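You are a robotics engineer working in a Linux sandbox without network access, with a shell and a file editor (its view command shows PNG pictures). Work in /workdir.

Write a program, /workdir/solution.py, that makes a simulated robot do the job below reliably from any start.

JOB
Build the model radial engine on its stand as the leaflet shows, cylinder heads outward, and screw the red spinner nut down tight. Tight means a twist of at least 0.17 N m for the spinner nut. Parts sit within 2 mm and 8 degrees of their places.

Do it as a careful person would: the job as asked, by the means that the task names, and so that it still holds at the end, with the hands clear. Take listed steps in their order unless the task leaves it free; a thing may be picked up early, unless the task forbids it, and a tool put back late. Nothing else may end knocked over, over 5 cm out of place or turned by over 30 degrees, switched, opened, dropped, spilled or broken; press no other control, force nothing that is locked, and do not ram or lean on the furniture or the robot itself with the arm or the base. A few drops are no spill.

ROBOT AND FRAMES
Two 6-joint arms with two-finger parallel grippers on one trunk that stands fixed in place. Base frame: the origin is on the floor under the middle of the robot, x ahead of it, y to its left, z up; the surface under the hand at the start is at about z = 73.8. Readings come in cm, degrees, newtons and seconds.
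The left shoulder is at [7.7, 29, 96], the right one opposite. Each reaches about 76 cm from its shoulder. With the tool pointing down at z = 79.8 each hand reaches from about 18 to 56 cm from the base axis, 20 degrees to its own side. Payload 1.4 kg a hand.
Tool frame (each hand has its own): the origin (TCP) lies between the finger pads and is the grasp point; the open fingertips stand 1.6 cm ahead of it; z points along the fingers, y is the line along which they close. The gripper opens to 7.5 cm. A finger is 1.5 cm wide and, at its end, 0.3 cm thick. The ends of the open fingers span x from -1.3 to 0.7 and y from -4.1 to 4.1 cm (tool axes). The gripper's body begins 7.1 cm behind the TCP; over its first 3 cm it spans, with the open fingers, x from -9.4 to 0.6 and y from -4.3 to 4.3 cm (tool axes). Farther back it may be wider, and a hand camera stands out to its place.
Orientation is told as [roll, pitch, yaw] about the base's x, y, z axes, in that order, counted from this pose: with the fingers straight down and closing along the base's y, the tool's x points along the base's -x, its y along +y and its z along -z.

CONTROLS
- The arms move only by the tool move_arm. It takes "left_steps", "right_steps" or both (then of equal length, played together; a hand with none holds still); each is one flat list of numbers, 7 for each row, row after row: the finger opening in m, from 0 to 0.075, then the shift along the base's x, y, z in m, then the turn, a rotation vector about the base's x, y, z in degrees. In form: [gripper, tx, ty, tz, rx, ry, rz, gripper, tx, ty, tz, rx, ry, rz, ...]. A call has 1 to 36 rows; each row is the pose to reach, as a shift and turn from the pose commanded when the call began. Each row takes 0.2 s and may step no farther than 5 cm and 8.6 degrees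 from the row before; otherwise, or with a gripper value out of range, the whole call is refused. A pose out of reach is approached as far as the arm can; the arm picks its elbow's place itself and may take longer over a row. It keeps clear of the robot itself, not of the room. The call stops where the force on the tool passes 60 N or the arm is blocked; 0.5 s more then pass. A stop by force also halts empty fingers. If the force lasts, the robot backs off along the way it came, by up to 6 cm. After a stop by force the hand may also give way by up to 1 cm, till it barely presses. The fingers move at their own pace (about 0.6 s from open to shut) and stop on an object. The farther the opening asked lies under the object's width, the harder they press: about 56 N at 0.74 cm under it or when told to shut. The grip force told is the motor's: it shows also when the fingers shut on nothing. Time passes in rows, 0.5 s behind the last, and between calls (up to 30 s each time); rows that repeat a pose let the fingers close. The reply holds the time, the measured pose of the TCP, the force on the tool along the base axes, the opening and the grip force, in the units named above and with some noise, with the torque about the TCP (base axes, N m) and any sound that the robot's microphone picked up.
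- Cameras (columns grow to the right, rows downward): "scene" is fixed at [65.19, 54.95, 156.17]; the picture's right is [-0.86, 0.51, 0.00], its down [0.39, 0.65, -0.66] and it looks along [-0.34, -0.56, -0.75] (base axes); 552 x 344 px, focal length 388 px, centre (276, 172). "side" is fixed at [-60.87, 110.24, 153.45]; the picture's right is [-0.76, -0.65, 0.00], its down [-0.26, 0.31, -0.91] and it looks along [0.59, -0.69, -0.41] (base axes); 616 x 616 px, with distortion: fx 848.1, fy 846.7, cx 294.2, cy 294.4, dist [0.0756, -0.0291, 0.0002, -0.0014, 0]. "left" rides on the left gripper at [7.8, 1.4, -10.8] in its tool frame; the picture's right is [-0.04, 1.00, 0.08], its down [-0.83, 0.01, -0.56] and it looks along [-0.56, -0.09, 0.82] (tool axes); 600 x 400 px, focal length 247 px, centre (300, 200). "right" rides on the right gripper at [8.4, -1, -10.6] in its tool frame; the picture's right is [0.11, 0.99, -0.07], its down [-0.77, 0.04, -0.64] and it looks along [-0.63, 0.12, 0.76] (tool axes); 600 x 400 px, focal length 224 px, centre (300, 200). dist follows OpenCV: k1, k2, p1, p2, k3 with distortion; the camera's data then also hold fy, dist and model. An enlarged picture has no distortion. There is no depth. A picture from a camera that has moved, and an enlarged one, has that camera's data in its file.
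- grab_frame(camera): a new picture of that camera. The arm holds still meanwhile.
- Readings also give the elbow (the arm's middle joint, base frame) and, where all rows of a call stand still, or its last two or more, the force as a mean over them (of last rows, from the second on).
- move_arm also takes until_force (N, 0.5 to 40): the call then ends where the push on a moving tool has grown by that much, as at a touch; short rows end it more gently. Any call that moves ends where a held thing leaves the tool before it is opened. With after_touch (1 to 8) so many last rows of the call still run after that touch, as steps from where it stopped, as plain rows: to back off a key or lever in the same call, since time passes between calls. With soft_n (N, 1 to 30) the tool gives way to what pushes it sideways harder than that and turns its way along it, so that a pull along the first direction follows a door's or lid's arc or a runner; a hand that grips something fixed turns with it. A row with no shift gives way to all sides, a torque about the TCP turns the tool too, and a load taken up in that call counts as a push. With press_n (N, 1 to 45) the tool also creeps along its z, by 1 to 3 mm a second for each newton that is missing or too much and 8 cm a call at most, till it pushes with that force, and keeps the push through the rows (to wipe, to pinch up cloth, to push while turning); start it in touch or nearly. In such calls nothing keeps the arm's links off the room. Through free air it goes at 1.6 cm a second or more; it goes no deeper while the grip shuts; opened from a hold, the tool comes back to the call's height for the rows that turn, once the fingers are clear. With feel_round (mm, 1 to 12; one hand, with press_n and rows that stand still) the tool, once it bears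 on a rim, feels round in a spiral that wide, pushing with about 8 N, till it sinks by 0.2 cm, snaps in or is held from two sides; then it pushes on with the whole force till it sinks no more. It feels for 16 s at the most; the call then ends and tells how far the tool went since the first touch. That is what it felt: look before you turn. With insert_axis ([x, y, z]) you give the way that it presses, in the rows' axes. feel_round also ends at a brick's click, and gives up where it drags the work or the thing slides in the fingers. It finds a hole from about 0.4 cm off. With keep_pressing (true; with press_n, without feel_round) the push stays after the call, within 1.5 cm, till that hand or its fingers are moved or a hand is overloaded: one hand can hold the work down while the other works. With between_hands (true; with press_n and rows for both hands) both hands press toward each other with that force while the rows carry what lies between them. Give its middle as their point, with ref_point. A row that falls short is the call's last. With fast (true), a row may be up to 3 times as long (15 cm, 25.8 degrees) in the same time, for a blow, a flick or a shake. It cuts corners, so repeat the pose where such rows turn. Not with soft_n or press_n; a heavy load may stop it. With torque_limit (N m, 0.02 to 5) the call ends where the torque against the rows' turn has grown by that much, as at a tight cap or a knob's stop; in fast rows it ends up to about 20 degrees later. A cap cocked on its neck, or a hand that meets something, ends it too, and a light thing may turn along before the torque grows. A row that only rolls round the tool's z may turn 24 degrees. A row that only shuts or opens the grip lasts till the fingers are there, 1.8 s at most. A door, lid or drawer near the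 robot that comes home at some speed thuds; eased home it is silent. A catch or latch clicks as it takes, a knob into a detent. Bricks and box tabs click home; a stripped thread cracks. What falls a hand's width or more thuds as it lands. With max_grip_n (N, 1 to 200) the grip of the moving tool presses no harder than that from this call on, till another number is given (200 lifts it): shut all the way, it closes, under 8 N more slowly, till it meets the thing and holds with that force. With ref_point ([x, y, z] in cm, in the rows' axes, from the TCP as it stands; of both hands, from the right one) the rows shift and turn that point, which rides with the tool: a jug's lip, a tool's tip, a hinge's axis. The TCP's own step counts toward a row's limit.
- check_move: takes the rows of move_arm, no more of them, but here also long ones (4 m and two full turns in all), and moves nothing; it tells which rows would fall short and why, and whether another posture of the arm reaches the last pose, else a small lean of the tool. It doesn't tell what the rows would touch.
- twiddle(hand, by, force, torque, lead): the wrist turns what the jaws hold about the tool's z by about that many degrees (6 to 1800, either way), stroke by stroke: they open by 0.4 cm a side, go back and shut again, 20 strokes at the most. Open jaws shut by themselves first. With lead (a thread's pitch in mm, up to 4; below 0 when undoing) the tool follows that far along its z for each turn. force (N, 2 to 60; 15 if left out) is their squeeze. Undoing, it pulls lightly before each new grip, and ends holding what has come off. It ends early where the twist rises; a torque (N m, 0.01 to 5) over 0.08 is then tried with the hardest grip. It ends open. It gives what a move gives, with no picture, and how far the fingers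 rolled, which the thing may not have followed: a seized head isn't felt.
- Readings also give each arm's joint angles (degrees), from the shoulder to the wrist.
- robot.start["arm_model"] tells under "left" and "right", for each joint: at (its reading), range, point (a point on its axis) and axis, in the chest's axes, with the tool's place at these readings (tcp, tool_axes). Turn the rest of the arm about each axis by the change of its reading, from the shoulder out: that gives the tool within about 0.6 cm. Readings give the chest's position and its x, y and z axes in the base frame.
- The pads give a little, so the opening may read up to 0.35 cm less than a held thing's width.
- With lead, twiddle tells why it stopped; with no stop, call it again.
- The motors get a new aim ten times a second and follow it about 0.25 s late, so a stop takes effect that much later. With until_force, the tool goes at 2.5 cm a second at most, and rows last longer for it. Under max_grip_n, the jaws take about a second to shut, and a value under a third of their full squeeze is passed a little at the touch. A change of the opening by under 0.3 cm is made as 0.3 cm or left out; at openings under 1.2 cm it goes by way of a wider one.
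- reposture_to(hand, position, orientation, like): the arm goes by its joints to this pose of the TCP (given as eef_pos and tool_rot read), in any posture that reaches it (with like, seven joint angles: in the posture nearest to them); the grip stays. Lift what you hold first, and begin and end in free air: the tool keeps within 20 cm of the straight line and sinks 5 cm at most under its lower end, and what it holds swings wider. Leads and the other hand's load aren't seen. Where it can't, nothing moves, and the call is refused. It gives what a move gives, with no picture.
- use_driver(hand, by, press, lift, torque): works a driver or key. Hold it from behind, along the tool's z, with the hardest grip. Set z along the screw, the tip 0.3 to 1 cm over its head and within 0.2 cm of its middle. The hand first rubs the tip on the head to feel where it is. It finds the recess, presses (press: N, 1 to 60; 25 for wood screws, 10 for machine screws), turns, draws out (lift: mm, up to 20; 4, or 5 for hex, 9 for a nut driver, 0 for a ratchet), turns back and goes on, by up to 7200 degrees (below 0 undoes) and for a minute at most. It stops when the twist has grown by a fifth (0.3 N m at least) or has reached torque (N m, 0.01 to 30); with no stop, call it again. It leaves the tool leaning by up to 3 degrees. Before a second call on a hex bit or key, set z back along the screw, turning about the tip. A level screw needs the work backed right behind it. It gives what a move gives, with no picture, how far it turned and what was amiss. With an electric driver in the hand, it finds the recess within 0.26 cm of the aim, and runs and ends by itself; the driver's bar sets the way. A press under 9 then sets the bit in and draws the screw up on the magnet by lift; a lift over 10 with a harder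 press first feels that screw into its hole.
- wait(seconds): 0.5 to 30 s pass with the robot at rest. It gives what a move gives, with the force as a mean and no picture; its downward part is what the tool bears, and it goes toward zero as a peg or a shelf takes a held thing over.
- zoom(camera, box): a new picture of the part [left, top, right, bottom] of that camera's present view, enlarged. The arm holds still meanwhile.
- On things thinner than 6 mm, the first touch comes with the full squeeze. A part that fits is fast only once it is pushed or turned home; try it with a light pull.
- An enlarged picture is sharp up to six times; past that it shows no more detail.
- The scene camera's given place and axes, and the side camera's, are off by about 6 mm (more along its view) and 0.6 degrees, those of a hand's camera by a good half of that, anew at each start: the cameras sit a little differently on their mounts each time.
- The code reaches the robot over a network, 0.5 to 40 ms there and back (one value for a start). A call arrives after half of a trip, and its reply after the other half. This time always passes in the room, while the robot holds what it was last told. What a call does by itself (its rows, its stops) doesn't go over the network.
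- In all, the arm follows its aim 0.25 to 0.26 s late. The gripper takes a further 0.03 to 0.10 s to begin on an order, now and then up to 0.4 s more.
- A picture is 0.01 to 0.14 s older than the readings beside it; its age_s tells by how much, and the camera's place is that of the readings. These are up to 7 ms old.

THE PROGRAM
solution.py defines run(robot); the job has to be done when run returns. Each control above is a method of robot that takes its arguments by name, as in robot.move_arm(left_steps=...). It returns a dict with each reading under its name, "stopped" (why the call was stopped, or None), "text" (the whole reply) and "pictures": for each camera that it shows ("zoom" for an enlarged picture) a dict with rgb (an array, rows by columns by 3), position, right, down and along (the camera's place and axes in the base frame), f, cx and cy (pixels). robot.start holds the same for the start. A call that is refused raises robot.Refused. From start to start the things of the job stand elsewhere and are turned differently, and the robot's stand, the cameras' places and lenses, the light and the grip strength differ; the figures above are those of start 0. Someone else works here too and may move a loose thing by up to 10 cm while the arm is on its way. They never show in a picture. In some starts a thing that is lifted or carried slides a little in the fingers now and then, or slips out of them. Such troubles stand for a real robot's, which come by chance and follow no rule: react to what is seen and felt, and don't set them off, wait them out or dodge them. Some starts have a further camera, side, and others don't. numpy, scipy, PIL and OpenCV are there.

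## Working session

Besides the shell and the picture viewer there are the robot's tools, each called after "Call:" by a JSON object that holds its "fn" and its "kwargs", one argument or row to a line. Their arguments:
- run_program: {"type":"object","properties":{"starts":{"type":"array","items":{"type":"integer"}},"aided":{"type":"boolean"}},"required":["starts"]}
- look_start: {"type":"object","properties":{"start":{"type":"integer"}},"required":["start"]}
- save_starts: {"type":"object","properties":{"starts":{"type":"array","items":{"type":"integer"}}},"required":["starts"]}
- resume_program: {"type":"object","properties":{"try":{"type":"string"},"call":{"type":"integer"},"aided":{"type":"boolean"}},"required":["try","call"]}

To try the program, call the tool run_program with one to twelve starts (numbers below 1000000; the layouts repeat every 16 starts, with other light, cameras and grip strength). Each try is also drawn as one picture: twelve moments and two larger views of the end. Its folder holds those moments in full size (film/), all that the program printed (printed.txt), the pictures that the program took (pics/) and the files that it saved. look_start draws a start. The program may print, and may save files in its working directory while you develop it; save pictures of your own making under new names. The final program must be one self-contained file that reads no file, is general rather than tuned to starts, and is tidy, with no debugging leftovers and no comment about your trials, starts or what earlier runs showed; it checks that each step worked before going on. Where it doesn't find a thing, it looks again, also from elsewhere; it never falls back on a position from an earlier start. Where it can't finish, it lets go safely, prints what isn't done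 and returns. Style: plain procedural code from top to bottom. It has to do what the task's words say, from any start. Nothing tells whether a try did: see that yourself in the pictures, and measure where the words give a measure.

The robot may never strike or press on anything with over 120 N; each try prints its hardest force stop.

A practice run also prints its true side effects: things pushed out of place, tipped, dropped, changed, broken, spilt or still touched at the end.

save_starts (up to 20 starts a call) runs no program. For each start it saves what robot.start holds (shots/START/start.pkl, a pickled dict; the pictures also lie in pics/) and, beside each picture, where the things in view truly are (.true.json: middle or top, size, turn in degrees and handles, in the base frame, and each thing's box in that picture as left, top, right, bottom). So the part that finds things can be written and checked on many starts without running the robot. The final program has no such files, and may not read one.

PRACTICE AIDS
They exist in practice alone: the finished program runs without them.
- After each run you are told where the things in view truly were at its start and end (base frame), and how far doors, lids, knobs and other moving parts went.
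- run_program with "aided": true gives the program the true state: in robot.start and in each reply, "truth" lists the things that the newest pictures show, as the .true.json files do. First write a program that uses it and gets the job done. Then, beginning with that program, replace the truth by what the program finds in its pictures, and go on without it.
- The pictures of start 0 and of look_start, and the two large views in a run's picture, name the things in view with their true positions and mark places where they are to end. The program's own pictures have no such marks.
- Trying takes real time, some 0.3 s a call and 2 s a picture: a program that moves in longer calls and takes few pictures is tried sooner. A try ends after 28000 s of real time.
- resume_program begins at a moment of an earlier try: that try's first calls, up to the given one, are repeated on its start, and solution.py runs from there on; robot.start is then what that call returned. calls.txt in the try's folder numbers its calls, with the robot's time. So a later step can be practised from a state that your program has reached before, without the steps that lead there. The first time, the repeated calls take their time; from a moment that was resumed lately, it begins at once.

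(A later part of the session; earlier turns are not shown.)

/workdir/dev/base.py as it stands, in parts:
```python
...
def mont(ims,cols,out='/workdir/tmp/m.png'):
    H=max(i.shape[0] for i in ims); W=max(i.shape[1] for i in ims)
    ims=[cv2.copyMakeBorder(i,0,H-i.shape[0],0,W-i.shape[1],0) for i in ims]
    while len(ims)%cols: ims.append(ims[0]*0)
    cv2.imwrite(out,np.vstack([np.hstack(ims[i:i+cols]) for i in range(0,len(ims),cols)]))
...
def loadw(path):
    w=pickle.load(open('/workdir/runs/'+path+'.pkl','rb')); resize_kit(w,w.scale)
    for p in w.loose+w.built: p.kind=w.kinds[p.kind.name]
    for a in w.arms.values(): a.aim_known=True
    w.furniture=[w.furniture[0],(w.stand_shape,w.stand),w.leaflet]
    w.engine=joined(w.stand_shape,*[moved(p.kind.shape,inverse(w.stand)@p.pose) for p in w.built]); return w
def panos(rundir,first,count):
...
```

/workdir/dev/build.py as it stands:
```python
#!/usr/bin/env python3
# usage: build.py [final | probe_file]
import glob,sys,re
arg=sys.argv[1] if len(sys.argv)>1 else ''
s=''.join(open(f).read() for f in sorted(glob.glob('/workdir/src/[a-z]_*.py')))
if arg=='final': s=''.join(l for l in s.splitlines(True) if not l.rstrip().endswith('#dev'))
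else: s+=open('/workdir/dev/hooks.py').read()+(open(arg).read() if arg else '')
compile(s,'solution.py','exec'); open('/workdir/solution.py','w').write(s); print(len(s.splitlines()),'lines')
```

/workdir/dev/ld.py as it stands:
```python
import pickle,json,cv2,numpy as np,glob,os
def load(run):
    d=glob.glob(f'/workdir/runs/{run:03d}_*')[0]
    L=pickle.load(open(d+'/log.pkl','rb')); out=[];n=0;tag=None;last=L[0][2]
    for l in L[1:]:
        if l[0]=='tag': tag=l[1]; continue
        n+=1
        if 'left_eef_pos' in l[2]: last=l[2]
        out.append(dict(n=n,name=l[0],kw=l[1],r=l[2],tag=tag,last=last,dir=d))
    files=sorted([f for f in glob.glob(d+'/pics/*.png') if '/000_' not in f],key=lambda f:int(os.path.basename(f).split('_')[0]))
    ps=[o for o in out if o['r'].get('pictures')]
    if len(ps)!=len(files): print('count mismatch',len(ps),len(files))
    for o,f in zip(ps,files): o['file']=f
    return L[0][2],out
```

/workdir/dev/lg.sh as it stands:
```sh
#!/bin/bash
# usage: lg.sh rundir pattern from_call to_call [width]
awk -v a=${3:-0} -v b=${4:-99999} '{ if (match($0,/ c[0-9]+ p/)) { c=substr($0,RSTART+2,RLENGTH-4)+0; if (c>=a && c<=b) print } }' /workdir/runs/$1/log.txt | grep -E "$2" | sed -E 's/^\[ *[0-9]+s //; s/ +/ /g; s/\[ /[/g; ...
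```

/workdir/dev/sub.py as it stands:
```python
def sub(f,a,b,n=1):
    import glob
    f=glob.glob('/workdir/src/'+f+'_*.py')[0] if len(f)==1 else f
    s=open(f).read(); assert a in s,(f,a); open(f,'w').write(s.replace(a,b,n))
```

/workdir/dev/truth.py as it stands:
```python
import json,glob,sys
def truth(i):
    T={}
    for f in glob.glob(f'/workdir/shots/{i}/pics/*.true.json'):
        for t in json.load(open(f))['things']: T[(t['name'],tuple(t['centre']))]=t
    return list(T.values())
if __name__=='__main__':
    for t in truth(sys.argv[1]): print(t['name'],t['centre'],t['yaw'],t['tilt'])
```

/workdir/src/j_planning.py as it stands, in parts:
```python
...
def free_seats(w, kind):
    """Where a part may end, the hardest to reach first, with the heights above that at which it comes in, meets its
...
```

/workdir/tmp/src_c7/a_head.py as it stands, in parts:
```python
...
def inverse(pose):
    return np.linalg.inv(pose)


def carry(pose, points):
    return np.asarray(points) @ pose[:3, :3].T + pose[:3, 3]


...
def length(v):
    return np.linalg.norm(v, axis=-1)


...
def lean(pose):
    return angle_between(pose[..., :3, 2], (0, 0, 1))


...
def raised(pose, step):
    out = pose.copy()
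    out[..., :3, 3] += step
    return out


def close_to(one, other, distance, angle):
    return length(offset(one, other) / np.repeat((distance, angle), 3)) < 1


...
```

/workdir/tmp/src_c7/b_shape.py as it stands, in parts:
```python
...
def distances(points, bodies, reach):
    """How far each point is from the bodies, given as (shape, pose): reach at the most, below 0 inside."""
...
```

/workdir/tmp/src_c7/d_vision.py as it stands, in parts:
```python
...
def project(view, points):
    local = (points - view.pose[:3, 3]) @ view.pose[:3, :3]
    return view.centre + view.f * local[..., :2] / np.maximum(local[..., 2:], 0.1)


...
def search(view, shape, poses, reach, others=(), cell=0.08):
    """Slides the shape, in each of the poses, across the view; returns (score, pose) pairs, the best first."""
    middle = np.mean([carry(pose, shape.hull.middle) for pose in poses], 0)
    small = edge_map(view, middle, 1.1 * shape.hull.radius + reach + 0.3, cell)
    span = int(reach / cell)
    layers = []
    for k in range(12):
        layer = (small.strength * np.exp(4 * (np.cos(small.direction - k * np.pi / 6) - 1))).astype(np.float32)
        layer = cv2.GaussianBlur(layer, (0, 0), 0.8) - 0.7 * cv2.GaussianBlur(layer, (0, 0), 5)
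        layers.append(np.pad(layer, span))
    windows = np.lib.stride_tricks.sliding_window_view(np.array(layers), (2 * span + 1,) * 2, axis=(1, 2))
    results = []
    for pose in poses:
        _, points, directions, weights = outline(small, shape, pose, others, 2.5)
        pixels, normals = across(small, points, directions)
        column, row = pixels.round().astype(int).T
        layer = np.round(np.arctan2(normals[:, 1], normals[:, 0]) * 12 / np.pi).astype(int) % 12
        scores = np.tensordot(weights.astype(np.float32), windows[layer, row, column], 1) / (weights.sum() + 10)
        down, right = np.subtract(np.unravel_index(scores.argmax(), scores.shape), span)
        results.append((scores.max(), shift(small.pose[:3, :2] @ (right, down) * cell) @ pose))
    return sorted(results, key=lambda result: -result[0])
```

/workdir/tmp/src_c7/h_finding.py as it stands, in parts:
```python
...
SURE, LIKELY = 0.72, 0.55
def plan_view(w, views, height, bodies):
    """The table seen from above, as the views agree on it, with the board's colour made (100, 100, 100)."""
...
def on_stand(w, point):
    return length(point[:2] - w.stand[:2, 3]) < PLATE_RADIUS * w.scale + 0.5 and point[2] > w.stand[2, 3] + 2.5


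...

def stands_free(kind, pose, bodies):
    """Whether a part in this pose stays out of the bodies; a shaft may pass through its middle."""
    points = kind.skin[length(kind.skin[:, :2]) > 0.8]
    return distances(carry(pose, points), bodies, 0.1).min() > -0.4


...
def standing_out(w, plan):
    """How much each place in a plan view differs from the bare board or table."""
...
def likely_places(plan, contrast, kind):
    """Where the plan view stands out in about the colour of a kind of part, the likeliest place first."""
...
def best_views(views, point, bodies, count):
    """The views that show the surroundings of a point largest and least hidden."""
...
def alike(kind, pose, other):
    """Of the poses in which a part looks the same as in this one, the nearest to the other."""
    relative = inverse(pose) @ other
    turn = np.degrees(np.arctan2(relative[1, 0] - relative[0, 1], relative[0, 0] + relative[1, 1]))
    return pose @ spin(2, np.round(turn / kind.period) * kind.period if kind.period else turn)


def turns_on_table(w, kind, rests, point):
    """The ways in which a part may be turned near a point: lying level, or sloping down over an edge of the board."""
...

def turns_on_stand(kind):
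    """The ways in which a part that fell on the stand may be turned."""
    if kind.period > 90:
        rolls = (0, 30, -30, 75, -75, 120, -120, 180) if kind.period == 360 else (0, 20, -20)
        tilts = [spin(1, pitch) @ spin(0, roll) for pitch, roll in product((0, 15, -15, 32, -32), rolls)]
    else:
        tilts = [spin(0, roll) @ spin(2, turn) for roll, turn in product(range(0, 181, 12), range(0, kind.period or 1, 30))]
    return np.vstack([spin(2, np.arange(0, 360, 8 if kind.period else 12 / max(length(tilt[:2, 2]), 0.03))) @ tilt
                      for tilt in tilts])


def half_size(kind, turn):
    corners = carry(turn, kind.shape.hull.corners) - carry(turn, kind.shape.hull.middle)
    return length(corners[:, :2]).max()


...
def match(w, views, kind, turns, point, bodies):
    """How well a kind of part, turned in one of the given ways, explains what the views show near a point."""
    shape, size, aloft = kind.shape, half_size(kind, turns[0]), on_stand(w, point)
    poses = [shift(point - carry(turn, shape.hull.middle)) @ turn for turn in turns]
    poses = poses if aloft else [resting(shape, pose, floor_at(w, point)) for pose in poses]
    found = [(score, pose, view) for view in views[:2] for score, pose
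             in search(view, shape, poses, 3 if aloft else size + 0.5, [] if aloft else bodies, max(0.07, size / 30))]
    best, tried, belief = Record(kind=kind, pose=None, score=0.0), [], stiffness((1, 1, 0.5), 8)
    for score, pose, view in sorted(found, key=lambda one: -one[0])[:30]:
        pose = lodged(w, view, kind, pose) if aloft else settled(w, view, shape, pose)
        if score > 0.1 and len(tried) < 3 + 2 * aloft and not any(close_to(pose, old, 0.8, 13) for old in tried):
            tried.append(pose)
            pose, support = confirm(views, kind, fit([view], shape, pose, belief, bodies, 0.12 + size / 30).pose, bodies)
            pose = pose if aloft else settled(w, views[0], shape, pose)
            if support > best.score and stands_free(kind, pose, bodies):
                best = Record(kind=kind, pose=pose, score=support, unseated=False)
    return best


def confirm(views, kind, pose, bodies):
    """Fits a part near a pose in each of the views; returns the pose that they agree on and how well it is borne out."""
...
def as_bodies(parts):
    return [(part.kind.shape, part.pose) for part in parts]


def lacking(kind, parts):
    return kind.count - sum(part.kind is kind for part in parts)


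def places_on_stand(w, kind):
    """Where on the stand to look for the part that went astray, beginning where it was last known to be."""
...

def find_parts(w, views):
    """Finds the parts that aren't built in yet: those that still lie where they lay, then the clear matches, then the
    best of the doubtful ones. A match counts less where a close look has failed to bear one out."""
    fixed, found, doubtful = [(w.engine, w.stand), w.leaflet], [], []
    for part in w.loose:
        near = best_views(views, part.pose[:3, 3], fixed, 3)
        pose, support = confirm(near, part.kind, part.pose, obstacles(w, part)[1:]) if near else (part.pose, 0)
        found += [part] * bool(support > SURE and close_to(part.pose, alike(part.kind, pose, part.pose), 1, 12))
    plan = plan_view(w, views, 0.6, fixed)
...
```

```bash
cd /workdir && sh dev/lg.sh 024_start3 'LOOK|found|LOST|checkpoint' | grep -B2 -A2 -E 'LOOK' | cut -c1-200; sh dev/lg.sh 024_start3 'aloft' | head -19 | awk '{print}' | cut -c1-110 | sort -k7 -n | tail -3;  sh dev/lg.sh 026_start11 'LOOK|found|LOST|checkpoint|lying' 1140 9999 150 | head -30; for r in 026_start49 026_start57; do sh dev/lg.sh $r 'LOOK|found|LOST|checkpoint|doubtful' 0 9999 170 | head -24; done; ls tmp/*.py | xargs -n1 basename | tr '\n' ' '
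```

```text
c93 p64] ==== checkpoint 93 built 1
c96 p65] ==== checkpoint 96 built 1
c96 p65] LOOK AGAIN
c177 p131] found [('cylinder', [59.1, 3.8, 75.1], 0, 0.76), ('cylinder', [46.3, 12.7, 75.1], 0, 0.78), ('cylinder', [22.4, -40.8, 
c186 p133] LOST cylinder [51.02 -39.95 83.58]
c186 p133] ==== checkpoint 186 built 1
c186 p133] LOOK AGAIN
c289 p217] found [('cylinder', [50.4, -41.4, 76.1], 72, 0.66), ('steel gear', [37.6, -40.1, 75.1], 0, 0.68)]
c318 p231] ==== checkpoint 318 built 2
c231 p169] aloft [50.21 -22.1 82.45] 0.51 (array([54.21, -21.74, 78.89]), 33)
c231 p169] aloft [52.16 -17.66 82.45] 0.51 (array([61.86, -17.09, 81.01]), 140)
c231 p169] aloft [53.63 -25.53 82.45] 0.52 (array([52.75, -28.56, 79.55]), 35)
c1146 p593] ==== checkpoint 1146 built 17
c1146 p593] LOOK AGAIN
c1248 p677] found [('spinner nut', [60.7, 5.1, 80.8], 144, 0.67)]
c1248 p677] ==== checkpoint 1248 built 17
c1248 p677] LOOK AGAIN
c1350 p761] found [('spinner nut', [60.7, 5.5, 81.0], 139, 0.69)]
c1354 p762] lying spinner nut 0.43 [0.42 -0.97 0.09 -6.25 -2.63 -1.21] lean 146.26 z 7.14
c1354 p762] ==== checkpoint 1354 built 17
c1354 p762] LOOK AGAIN
c1456 p846] found [('spinner nut', [52.9, 7.6, 79.3], 43, 0.66)]
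c1459 p847] lying spinner nut 0.38 [-0.05 -0.07 -0.25 0.14 2.1 -1.38] lean 45.28 z 5.07
c1459 p847] ==== checkpoint 1459 built 17
c1459 p847] LOOK AGAIN
c1560 p931] found [('spinner nut', [50.2, 8.7, 78.5], 21, 0.65)]
c1562 p932] lying spinner nut 0.25 [-0.19 -0.79 -0.02 0.21 -3.27 1.2] lean 23.11 z 4.5
c1562 p932] ==== checkpoint 1562 built 17
c1562 p932] LOOK AGAIN
c1665 p1016] found [('spinner nut', [58.3, 8.8, 80.8], 142, 0.67)]
c1668 p1017] lying spinner nut 0.66 [-0.2 0.83 -0.05 -2.34 -5.76 -0.54] lean 149.02 z 6.78
c1679 p1018] lying spinner nut 0.49 [-0.15 0.22 -0.07 1.63 0.8 -0.6] lean 147.49 z 6.71
c1679 p1018] ==== checkpoint 1679 built 17
c1679 p1018] LOOK AGAIN
c1780 p1102] found [('spinner nut', [53.8, -5.2, 78.5], 32, 0.65)]
c1784 p1103] lying spinner nut 0.38 [0.11 0.73 0.03 0.55 -3.91 -1.07] lean 36.13 z 4.61
c1784 p1103] ==== checkpoint 1784 built 17
c1784 p1103] LOOK AGAIN
c1886 p1187] found [('spinner nut', [53.4, -2.8, 80.6], 122, 0.64)]
c1889 p1188] lying spinner nut 0.5 [2.24 0.51 0.02 -1.83 -1.06 2.38] lean 124.3 z 6.66
c1889 p1188] ==== checkpoint 1889 built 17
c1889 p1188] LOOK AGAIN
c72 p54] doubtful [('steel gear', 0.64, array([54., 24., 77.]))]
c72 p54] ==== checkpoint 72 built 0
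c189 p125] ==== checkpoint 189 built 0
c192 p126] ==== checkpoint 192 built 0
c201 p128] ==== checkpoint 201 built 0
c201 p128] LOOK AGAIN
c244 p164] doubtful []
c302 p212] doubtful [('brass gear', 0.71, array([25., -33., 75.])), ('brass gear', 0.7, array([25., -33., 75.])), ('steel gear', 0.68, array([25., -40., 75.]))]
c302 p212] found [('cylinder', [27.5, -23.3, 74.8], 0, 0.82), ('cylinder', [34.6, -39.1, 74.8], 0, 0.79), ('cylinder', [25.6, 9.1, 74.3], 8, 0.76), ('cylinder', [53.1, 17
c302 p212] ==== checkpoint 302 built 0
c302 p212] LOOK AGAIN
c346 p248] doubtful [('brass gear', 0.72, array([25., -34., 75.])), ('brass gear', 0.72, array([25., -34., 75.]))]
c404 p296] doubtful [('brass gear', 0.72, array([25., -33., 75.])), ('brass gear', 0.71, array([25., -33., 75.]))]
c404 p296] found [('brass gear', [24.8, -33.4, 74.8], 0, 0.72)]
c404 p296] ==== checkpoint 404 built 0
c404 p296] LOOK AGAIN
c448 p332] doubtful [('crankshaft', 0.54, array([60., -2., 76.]))]
c506 p380] doubtful []
c506 p380] found []
c506 p380] ==== checkpoint 506 built 0
c506 p380] LOOK AGAIN
c550 p416] doubtful [('steel gear', 0.62, array([51., 18., 77.]))]
c608 p464] doubtful [('brass gear', 0.69, array([25., -33., 75.])), ('brass gear', 0.6, array([41., -28., 75.]))]
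c608 p464] found [('brass gear', [24.7, -33.4, 74.8], 0, 0.69)]
c72 p54] doubtful []
c72 p54] ==== checkpoint 72 built 0
c87 p56] ==== checkpoint 87 built 0
c87 p56] LOOK AGAIN
c130 p92] doubtful [('crankshaft', 0.6, array([67., -1., 78.]))]
c188 p140] doubtful [('crankshaft', 0.56, array([72., -2., 73.])), ('crankshaft', 0.51, array([70., -33., 75.])), ('brass gear', 0.72, array([39., 17., 74.])), ('brass ge
c188 p140] found [('cylinder', [56.3, -41.6, 73.9], 0, 0.74), ('cylinder', [47.5, -37.4, 73.9], 0, 0.78), ('cylinder', [45.3, 8.1, 73.9], 0, 0.86), ('cylinder', [35.6, -1
c190 p141] ==== checkpoint 190 built 0
c190 p141] LOOK AGAIN
c234 p177] doubtful [('crankshaft', 0.68, array([67., -1., 79.]))]
c292 p225] doubtful [('crankshaft', 0.5, array([58., -54., 75.])), ('steel gear', 0.72, array([32., -44., 74.]))]
c292 p225] found [('steel gear', [32.4, -44.4, 74.1], 8, 0.72)]
c292 p225] ==== checkpoint 292 built 0
c292 p225] LOOK AGAIN
c336 p261] doubtful [('crankshaft', 0.55, array([69., -9., 75.])), ('crankshaft', 0.55, array([70., -1., 75.])), ('crankshaft', 0.57, array([70., -21., 74.])), ('cranksha
c394 p309] doubtful [('crankshaft', 0.69, array([67., 0., 78.]))]
c394 p309] found [('crankshaft', [66.9, 0.1, 78.2], 122, 0.69)]
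c397 p310] ==== checkpoint 397 built 0
c397 p310] LOOK AGAIN
c442 p346] doubtful [('crankshaft', 0.59, array([67., -0., 78.]))]
c500 p394] doubtful [('crankshaft', 0.58, array([67., 0., 78.])), ('brass gear', 0.7, array([39., 17., 74.]))]
c500 p394] found [('brass gear', [39.4, 17.4, 73.9], 0, 0.7), ('crankshaft', [66.7, 0.1, 78.3], 123, 0.58)]
c502 p395] ==== checkpoint 502 built 0
c502 p395] LOOK AGAIN
cr1.py cr2.py cr3.py cy1.py cy2.py cy3.py cy4.py e.py far.py far2.py fi.py fk.py kin.py kp.py l.py m.py nud.py p1.py p10.py p11.py p2.py p3.py p4.py p5.py p6.py p7.py p8.py p9.py pa.py pb.py pc.py pd.py pe.py pre.py pv.py r.py ring.py sl.py st.py st2.py st3.py t1.py t10.py t11.py t12.py t14.py t2.py t20.py t21.py t22.py t23.py t24.py t3.py t4.py t5.py t6.py t7.py t8.py t9.py tr.py wall.py z.py zb.py 
```

```bash
cd /workdir && cat > tmp/fc.py <<'E'
exec(open('/workdir/dev/base.py').read())
ims=[]
for run,cp,first,tr in (('026_start57',190,142,(63.2,9.5,75.0)),('026_start49',302,213,(46.5,.6,78.3))):
    w=loadw(f'{run}/w{cp}'); V=panos(run,first,6); tr=np.array(tr)
    fixed=[(w.engine,w.stand),w.leaflet]
    plan=plan_view(w,V,.6,fixed); c=standing_out(w,plan); k=w.kinds['crankshaft']
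    P=likely_places(plan,c,k); d=length(P[:,:2]-tr[:2]); print(run,w.stand[:3,3],np.round(w.edges,1),carry(inverse(w.board),tr),len(P),[(i,P[i].round(1)) for i in np.flatnonzero(d<7)],w.astray)
    for v in best_views(V,tr,fixed,3):
        px=project(v,tr); ims.append(cv2.getRectSubPix(np.ascontiguousarray(v.rgb[:,:,::-1]),(360,270),(float(px[0]),float(px[1]))))
mont(ims,3)
E
python3 tmp/fc.py
```

```text
026_start57 [ 51.978 -20.692  73.854] [-18.8  12.2 -37.2  40.2] [ 7.896 31.227  1.146] 93 [(np.int64(3), array([66.1, 11.7, 74.5])), (np.int64(7), array([61.7, 10.7, 74.5])), (np.int64(50), array([58.5,  6.8, 74.5]))] None
026_start49 [42.548 -9.832 74.789] [-16.8  13.  -36.4  38.2] [ 3.028 10.737  3.511] 106 [(np.int64(4), array([47.4,  5.6, 75.4])), (np.int64(12), array([47.2,  0.8, 75.4])), (np.int64(16), array([43.7,  0.9, 75.4])), (np.int64(19), array([39.8,  2.2, 75.4])), (np.int64(60), array([52.1,  1.6, 75.4]))] None
```

View /workdir/tmp/m.png

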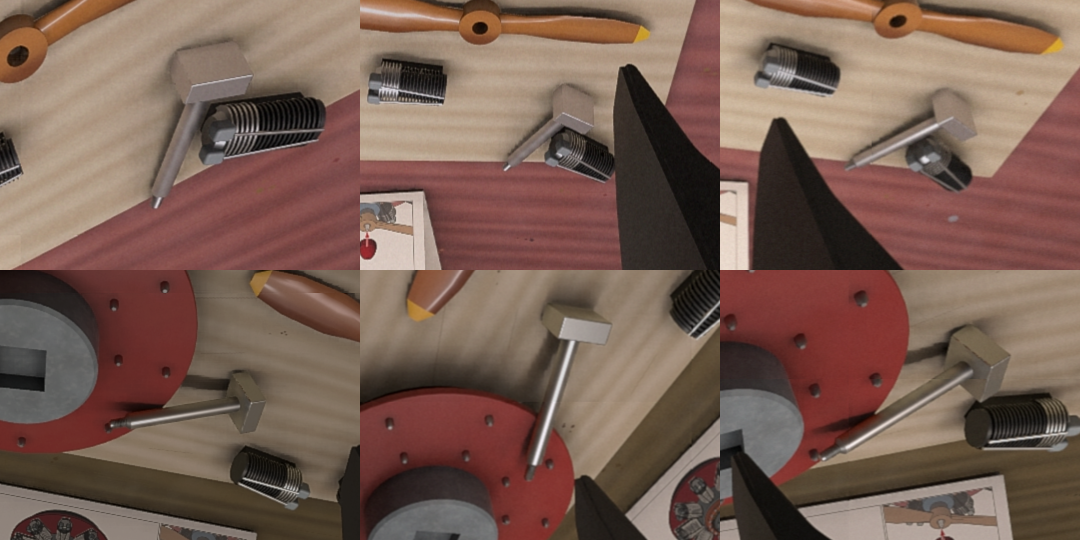

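```bash
cd /workdir && cat > tmp/fc.py <<'E'
exec(open('/workdir/dev/base.py').read())
for run,cp,first,tr in (('026_start57',190,142,(63.2,9.5,75.0)),('026_start57',292,226,(63.2,9.5,75.0)),('026_start49',302,213,(46.5,.6,78.3)),('026_start49',404,297,(46.5,.6,78.3))):
    w=loadw(f'{run}/w{cp}'); V=panos(run,first,6); tr=np.array(tr)
    fixed=[(w.engine,w.stand),w.leaflet]
    plan=plan_view(w,V,.6,fixed); c=standing_out(w,plan); k=w.kinds['crankshaft']; bodies=fixed+as_bodies([p for p in w.loose if p.kind is not k])
    P=likely_places(plan,c,k); P=np.array([p for p in P if distances(p + [(0, 0, 0), (0, 0, 1.5)], bodies, 1).min() >= 0.5]); d=length(P[:,:2]-tr[:2]); print(run,len(P))
    for i in np.flatnonzero(d<7)[:3]:
        near=best_views(V,P[i],fixed,3)
        for turns in (turns_on_table(w,k,k.rests[:1],P[i]),turns_on_table(w,k,k.rests[1:],P[i]),turns_on_stand(k)[::-1],np.roll(turns_on_stand(k),1000,0)):
            t=time.time(); r=match(w,near,k,turns,P[i],bodies); print('  ',i,P[i].round(1),len(turns),round(r.score,2),r.score and (r.pose[:3,3].round(1),int(lean(r.pose))),f'{time.time()-t:.1f}s')
E
python3 tmp/fc.py
```

```text
026_start57 67
   0 [61.7 10.7 74.5] 15 0.0 0.0 0.2s
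   0 [61.7 10.7 74.5] 60 0.71 (array([60.2, 12.2, 75.3]), 96) 0.4s
   0 [61.7 10.7 74.5] 2160 0.57 (array([59.1, 11.3, 80.8]), 136) 8.4s
   0 [61.7 10.7 74.5] 2160 0.56 (array([61.7, 11.2, 78.2]), 116) 5.9s
   25 [58.5  6.8 74.5] 15 0.0 0.0 0.1s
   25 [58.5  6.8 74.5] 60 0.41 (array([52.6, 15.5, 75.4]), 95) 0.4s
   25 [58.5  6.8 74.5] 2160 0.4 (array([58.4,  5.9, 80.5]), 133) 7.6s
   25 [58.5  6.8 74.5] 2160 0.61 (array([51.9,  3. , 81.3]), 141) 5.6s
026_start57 64
   1 [63.1 10.  74.5] 15 0.0 0.0 0.3s
   1 [63.1 10.  74.5] 120 0.67 (array([59.9, 12.2, 75.3]), 96) 0.6s
   1 [63.1 10.  74.5] 2160 0.66 (array([59.8, 12.1, 75.4]), 97) 8.2s
   1 [63.1 10.  74.5] 2160 0.47 (array([59.1, 12. , 81.8]), 145) 5.6s
   28 [58.5  6.8 74.5] 15 0.0 0.0 0.1s
   28 [58.5  6.8 74.5] 60 0.53 (array([52.9, 14.8, 75.4]), 97) 0.4s
   28 [58.5  6.8 74.5] 2160 0.35 (array([60.4,  6.4, 80.7]), 135) 8.6s
   28 [58.5  6.8 74.5] 2160 0.5 (array([51.8,  2.8, 80.7]), 134) 5.7s
026_start49 83
   2 [47.4  5.6 75.4] 15 0.0 0.0 0.1s
   2 [47.4  5.6 75.4] 60 0.49 (array([46.8,  5.1, 76.6]), 92) 0.4s
   2 [47.4  5.6 75.4] 2160 0.45 (array([47.6,  7. , 82.3]), 134) 7.7s
   2 [47.4  5.6 75.4] 2160 0.45 (array([49.1, 10.9, 81.8]), 130) 5.6s
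   6 [47.2  0.8 75.4] 15 0.22 (array([47.4, -0.5, 74.8]), 0) 0.2s
   6 [47.2  0.8 75.4] 60 0.33 (array([37.8,  1.3, 76.3]), 92) 0.4s
   6 [47.2  0.8 75.4] 2160 0.63 (array([47. ,  5.8, 76.2]), 71) 9.3s
   6 [47.2  0.8 75.4] 2160 0.53 (array([52.2, -1.3, 81.3]), 127) 5.9s
   9 [43.7  0.9 75.4] 15 0.0 0.0 0.1s
   9 [43.7  0.9 75.4] 60 0.31 (array([38.1,  4.1, 76.8]), 99) 0.4s
   9 [43.7  0.9 75.4] 2160 0.36 (array([42.5,  5. , 82.5]), 136) 9.1s
   9 [43.7  0.9 75.4] 2160 0.39 (array([52. ,  4.1, 82.7]), 138) 5.7s
026_start49 97
   1 [47.6  5.3 75.4] 15 0.27 (array([48. ,  2.9, 74.8]), 0) 0.2s
   1 [47.6  5.3 75.4] 60 0.59 (array([46.9,  5.8, 76.3]), 78) 0.4s
   1 [47.6  5.3 75.4] 2160 0.46 (array([46.8,  6. , 81.9]), 132) 9.1s
   1 [47.6  5.3 75.4] 2160 0.57 (array([51. ,  4.7, 82.4]), 135) 5.4s
   4 [47.   0.8 75.4] 15 0.0 0.0 0.1s
   4 [47.   0.8 75.4] 60 0.39 (array([53.5, -2.8, 76.6]), 93) 0.4s
   4 [47.   0.8 75.4] 2160 0.43 (array([50.5, -5.7, 76.8]), 97) 8.8s
   4 [47.   0.8 75.4] 2160 0.42 (array([51.5,  2.2, 82. ]), 132) 5.5s
   9 [40.2  2.9 75.4] 15 0.0 0.0 0.1s
   9 [40.2  2.9 75.4] 60 0.47 (array([49.2, -5. , 77.9]), 105) 0.4s
   9 [40.2  2.9 75.4] 2160 0.33 (array([38.7,  3.5, 82.6]), 137) 7.3s
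   9 [40.2  2.9 75.4] 2160 0.36 (array([48.7, -4.8, 76.5]), 97) 5.4s
```

```bash
cd /workdir && cat > tmp/e.py <<'E'
exec(open('dev/sub.py').read())
sub('d','''    results = []
    for pose in poses:''','''    results, most = [], 0
    for pose in poses:''')
sub('d','''windows[layer, row, column], 1) / (weights.sum() + 10)
''','''windows[layer, row, column], 1)
        scores, most = scores / np.sqrt(weights.sum() + 10), max(most, np.sqrt(weights.sum() + 10))
''')
sub('d','''    return sorted(results, key=lambda result: -result[0])''','''    return sorted([(score / most, pose) for score, pose in results], key=lambda result: -result[0])''')
E
python3 tmp/e.py; sed -i 's/,np.roll(turns_on_stand(k),1000,0))/)/; s/turns_on_table(w,k,k.rests\[:1\],P\[i\]),//' tmp/fc.py; sed -i 's/shape, size, aloft = kind.shape, half_size(kind, turns\[0\])/shape, size, aloft = kind.shape, half_size(kind, turns[len(turns) \/\/ 2])/' src/h_finding.py; python3 tmp/fc.py
```

```text
026_start57 67
   0 [61.7 10.7 74.5] 60 0.71 (array([60.2, 12.2, 75.3]), 96) 0.4s
   0 [61.7 10.7 74.5] 2160 0.35 (array([53.7, 15.2, 75.2]), 52) 5.8s
   25 [58.5  6.8 74.5] 60 0.41 (array([52.6, 15.5, 75.4]), 95) 0.4s
   25 [58.5  6.8 74.5] 2160 0.61 (array([51.9,  3. , 81.3]), 141) 5.7s
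026_start57 64
   1 [63.1 10.  74.5] 120 0.68 (array([59.9, 12.2, 75.3]), 96) 0.6s
   1 [63.1 10.  74.5] 2160 0.67 (array([59.9, 12.2, 75.3]), 96) 5.7s
   28 [58.5  6.8 74.5] 60 0.53 (array([52.9, 14.8, 75.4]), 97) 0.4s
   28 [58.5  6.8 74.5] 2160 0.44 (array([50.6,  6.2, 77.5]), 111) 5.6s
026_start49 83
   2 [47.4  5.6 75.4] 60 0.49 (array([46.8,  5.1, 76.6]), 92) 0.4s
   2 [47.4  5.6 75.4] 2160 0.4 (array([53.1, -5.7, 76.9]), 100) 5.7s
   6 [47.2  0.8 75.4] 60 0.43 (array([46.3,  6.3, 76.5]), 85) 0.4s
   6 [47.2  0.8 75.4] 2160 0.67 (array([47. ,  5.9, 76.2]), 68) 5.8s
   9 [43.7  0.9 75.4] 60 0.42 (array([46.3,  6.3, 76.5]), 85) 0.4s
   9 [43.7  0.9 75.4] 2160 0.51 (array([46.3,  7.2, 76.7]), 68) 5.8s
026_start49 97
   1 [47.6  5.3 75.4] 60 0.59 (array([46.9,  5.8, 76.3]), 78) 0.5s
   1 [47.6  5.3 75.4] 2160 0.57 (array([51. ,  4.7, 82.4]), 135) 5.6s
   4 [47.   0.8 75.4] 60 0.48 (array([46.9,  6.3, 76.4]), 94) 0.4s
   4 [47.   0.8 75.4] 2160 0.77 (array([47. ,  5.7, 76.2]), 69) 5.8s
   9 [40.2  2.9 75.4] 60 0.43 (array([37.3,  3.3, 76.4]), 92) 0.5s
   9 [40.2  2.9 75.4] 2160 0.4 (array([43.9,  2.9, 81.9]), 131) 5.6s
```

```bash
cd /workdir && cat > tmp/e.py <<'E'
exec(open('dev/sub.py').read())
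s=open('src/h_finding.py').read()
a=s.index('def find_parts')
s=s[:a]+'''def expected_parts(w, views):
    """Matches where parts may be expected: where the loose ones lay, and in the seats of one that went astray."""
    fixed, parts = [(w.engine, w.stand), w.leaflet], []
    seated = [Record(kind=w.astray.kind, pose=raised(seat.pose, (0, 0, seat.short / 2)), unseated=False)
              for seat in (free_seats(w, w.astray.kind) if w.astray else ())]
    for part in w.loose + seated:
        if near := best_views(views, carry(part.pose, part.kind.shape.hull.middle), [w.leaflet], 3):
            others = fixed + as_bodies(other for other in w.loose if other is not part)
            pose, part.score = confirm(near, part.kind, part.pose, others)
            parts += [part] * bool(close_to(part.pose, alike(part.kind, pose, part.pose), 1, 12))
    return parts


def match_at(w, views, kind, point, bodies, anyhow):
    """The best match of a kind of part near a point: turned anyhow, or else as it was laid out or fallen over."""
    if anyhow:
        return match(w, views, kind, any_turns(kind), point, bodies)
    part = match(w, views, kind, turns_on_table(w, kind, kind.rests[:1], point), point, bodies)
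    if kind.rests[1:] and part.score < SURE + 0.04 and (w.astray or w.refuted or part.score > 0.3):
        fallen = match(w, views, kind, turns_on_table(w, kind, kind.rests[1:], point), point, bodies)
        return fallen if fallen.score > part.score + 0.02 else part
    return part


def accept(w, found, matches, least):
    """Adds the best matches to the parts found, while their kind is lacking and they don't take another's place."""
    for part in sorted(matches, key=lambda one: -one.score):
        if (part.score > least and lacking(part.kind, w.built + found)
                and stands_free(part.kind, part.pose, as_bodies(found))
                and not any(length(part.pose[:3, 3] - other.pose[:3, 3]) < 1 for other in found)):
            found.append(part)


def find_parts(w, views):
    """Finds the parts that aren't built in yet: the clear matches, and then the best of the doubtful ones. A match
    counts less among the many edges of the engine, and where a close look has failed to bear one out."""
    fixed, found, matches = [(w.engine, w.stand), w.leaflet], [], expected_parts(w, views)
    accept(w, found, matches, SURE)
    plan = plan_view(w, views, 0.6, fixed)
    contrast = standing_out(w, plan)
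    for anyhow, kind in product((0, 1), sorted(w.kinds.values(), key=lambda one: -one.count * one.shape.hull.radius)):
        searches = (6 * bool(w.astray or w.refuted)) if anyhow else 12 + kind.count
        for point in [*likely_places(plan, contrast, kind), *places_on_stand(w, kind) * anyhow]:
            aloft, bodies = on_stand(w, point), fixed + as_bodies(found)
            if not lacking(kind, w.built + found):
                break
            if aloft or (searches > 0 and distances(point + [(0, 0, 0), (0, 0, 1.5)], bodies, 1).min() > 0.5):
                if near := best_views(views, point, fixed, 3):
                    part, searches = match_at(w, near, kind, point, bodies, anyhow), searches - 1
                    if anyhow: note("  anyhow", kind.name, point, part.score, part.score and (part.pose[:3, 3], int(lean(part.pose))))  #dev
                    if part.pose is not None:
                        refuted = sum(old.kind is kind and close_to(old.pose, part.pose, 2, np.inf) for old in w.refuted)
                        part.score -= 0.08 * (aloft + refuted) + 0.02 * anyhow
                        matches.append(part)
                        accept(w, found, [part], SURE)
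    note("  doubtful", [(g.kind.name, round(float(g.score), 2), g.pose[:3, 3].round()) for g in matches if SURE > g.score > 0.5])  #dev
    accept(w, found, matches, LIKELY)
    return found
'''
s=s.replace('''def turns_on_stand(kind):
    """The ways in which a part that fell on the stand may be turned."""''','''def any_turns(kind):
    """The ways in which a part that fell on or against something may be turned."""''')
s=s.replace('''def half_size(kind, turn):''','''def can_lie(kind, pose, bodies):
    """Whether a part can stay in this pose: about as it rests on a flat top, or propped up by one of the bodies."""
    return (min(abs(lean(pose) - lean(rest)) for rest in kind.rests) < 20
            or distances(carry(pose, kind.skin), bodies, 1).min() < 0.9)


def half_size(kind, turn):''')
s=s.replace('''        if score > 0.1 and len(tried) < 3 + 2 * aloft and not any(close_to(pose, old, 0.8, 13) for old in tried):''',
'''        fresh = score > 0.1 and len(tried) < 3 + 2 * aloft and not any(close_to(pose, old, 0.8, 13) for old in tried)
        if fresh and can_lie(kind, pose, bodies):''')
s=s.replace('''stands_free(kind, pose, bodies):
                best''','''stands_free(kind, pose, bodies) and can_lie(kind, pose, bodies):
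                best''')
open('src/h_finding.py','w').write(s)
E
python3 tmp/e.py; python3 dev/build.py; cat > tmp/fp.py <<'E'
exec(open('/workdir/dev/base.py').read())
cases=[('026_start57',190,142),('026_start57',292,226),('026_start49',302,213),('026_start49',404,297),('026_start11',1146,594),('026_start11',1354,763),('024_start3',186,134)]
def note(*a): pass
for run,cp,first in cases[int(sys.argv[1])::2]:
    w=loadw(f'{run}/w{cp}'); V=panos(run,first,6)
    for p in w.refuted+[w.astray]*bool(w.astray): p.kind=w.kinds[p.kind.name]
    t=time.time(); old=list(w.loose); F=find_parts(w,V)
    print(run,cp,f'{time.time()-t:.0f}s',len(F)+len(w.built),[(p.kind.name,p.pose[:3,3].round(1).tolist(),int(lean(p.pose)),round(float(p.score),2)) for p in F if not any(p is o for o in old) and (p.score<.72 or p.kind.name!='cylinder')],flush=True)
E
export OMP_NUM_THREADS=1 OPENBLAS_NUM_THREADS=1; python3 tmp/fp.py 0 > tmp/o0.txt 2>&1 & python3 tmp/fp.py 1 > tmp/o1.txt 2>&1; wait; cat tmp/o0.txt tmp/o1.txt
```

```text
2132 lines
026_start57 190 44s 18 [('crankshaft', [60.2, 12.2, 75.3], 96, 0.71)]
026_start49 302 55s 18 [('brass gear', [24.9, -33.8, 74.8], 0, 0.73), ('crankshaft', [53.7, 15.6, 76.5], 97, 0.57)]
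026_start11 1146 0s 18 [('spinner nut', [56.0, 2.7, 87.7], 0, 0.81)]
024_start3 186 67s 18 []
026_start57 292 44s 18 [('crankshaft', [59.9, 12.2, 75.3], 96, 0.68)]
026_start49 404 57s 18 [('crankshaft', [47.0, 5.7, 76.2], 69, 0.68), ('steel gear', [44.3, 2.6, 76.2], 52, 0.58)]
026_start11 1354 0s 18 [('spinner nut', [56.0, 2.7, 87.7], 0, 0.81)]
```

```bash
cd /workdir && sed -i 's/searches = (6 \* bool(w.astray or w.refuted)) if anyhow/searches = 8 * bool(w.astray or w.refuted) if anyhow/' src/h_finding.py && python3 dev/build.py && python3 -c "import ast;ast.parse(open('solution.py').read())" && grep -n "turns_on_stand" src/*.py; df -h /workdir | tail -1; du -sh runs
```

```text
2132 lines
/dev/vda        252G   14G   68G  17% /
11G	runs
```

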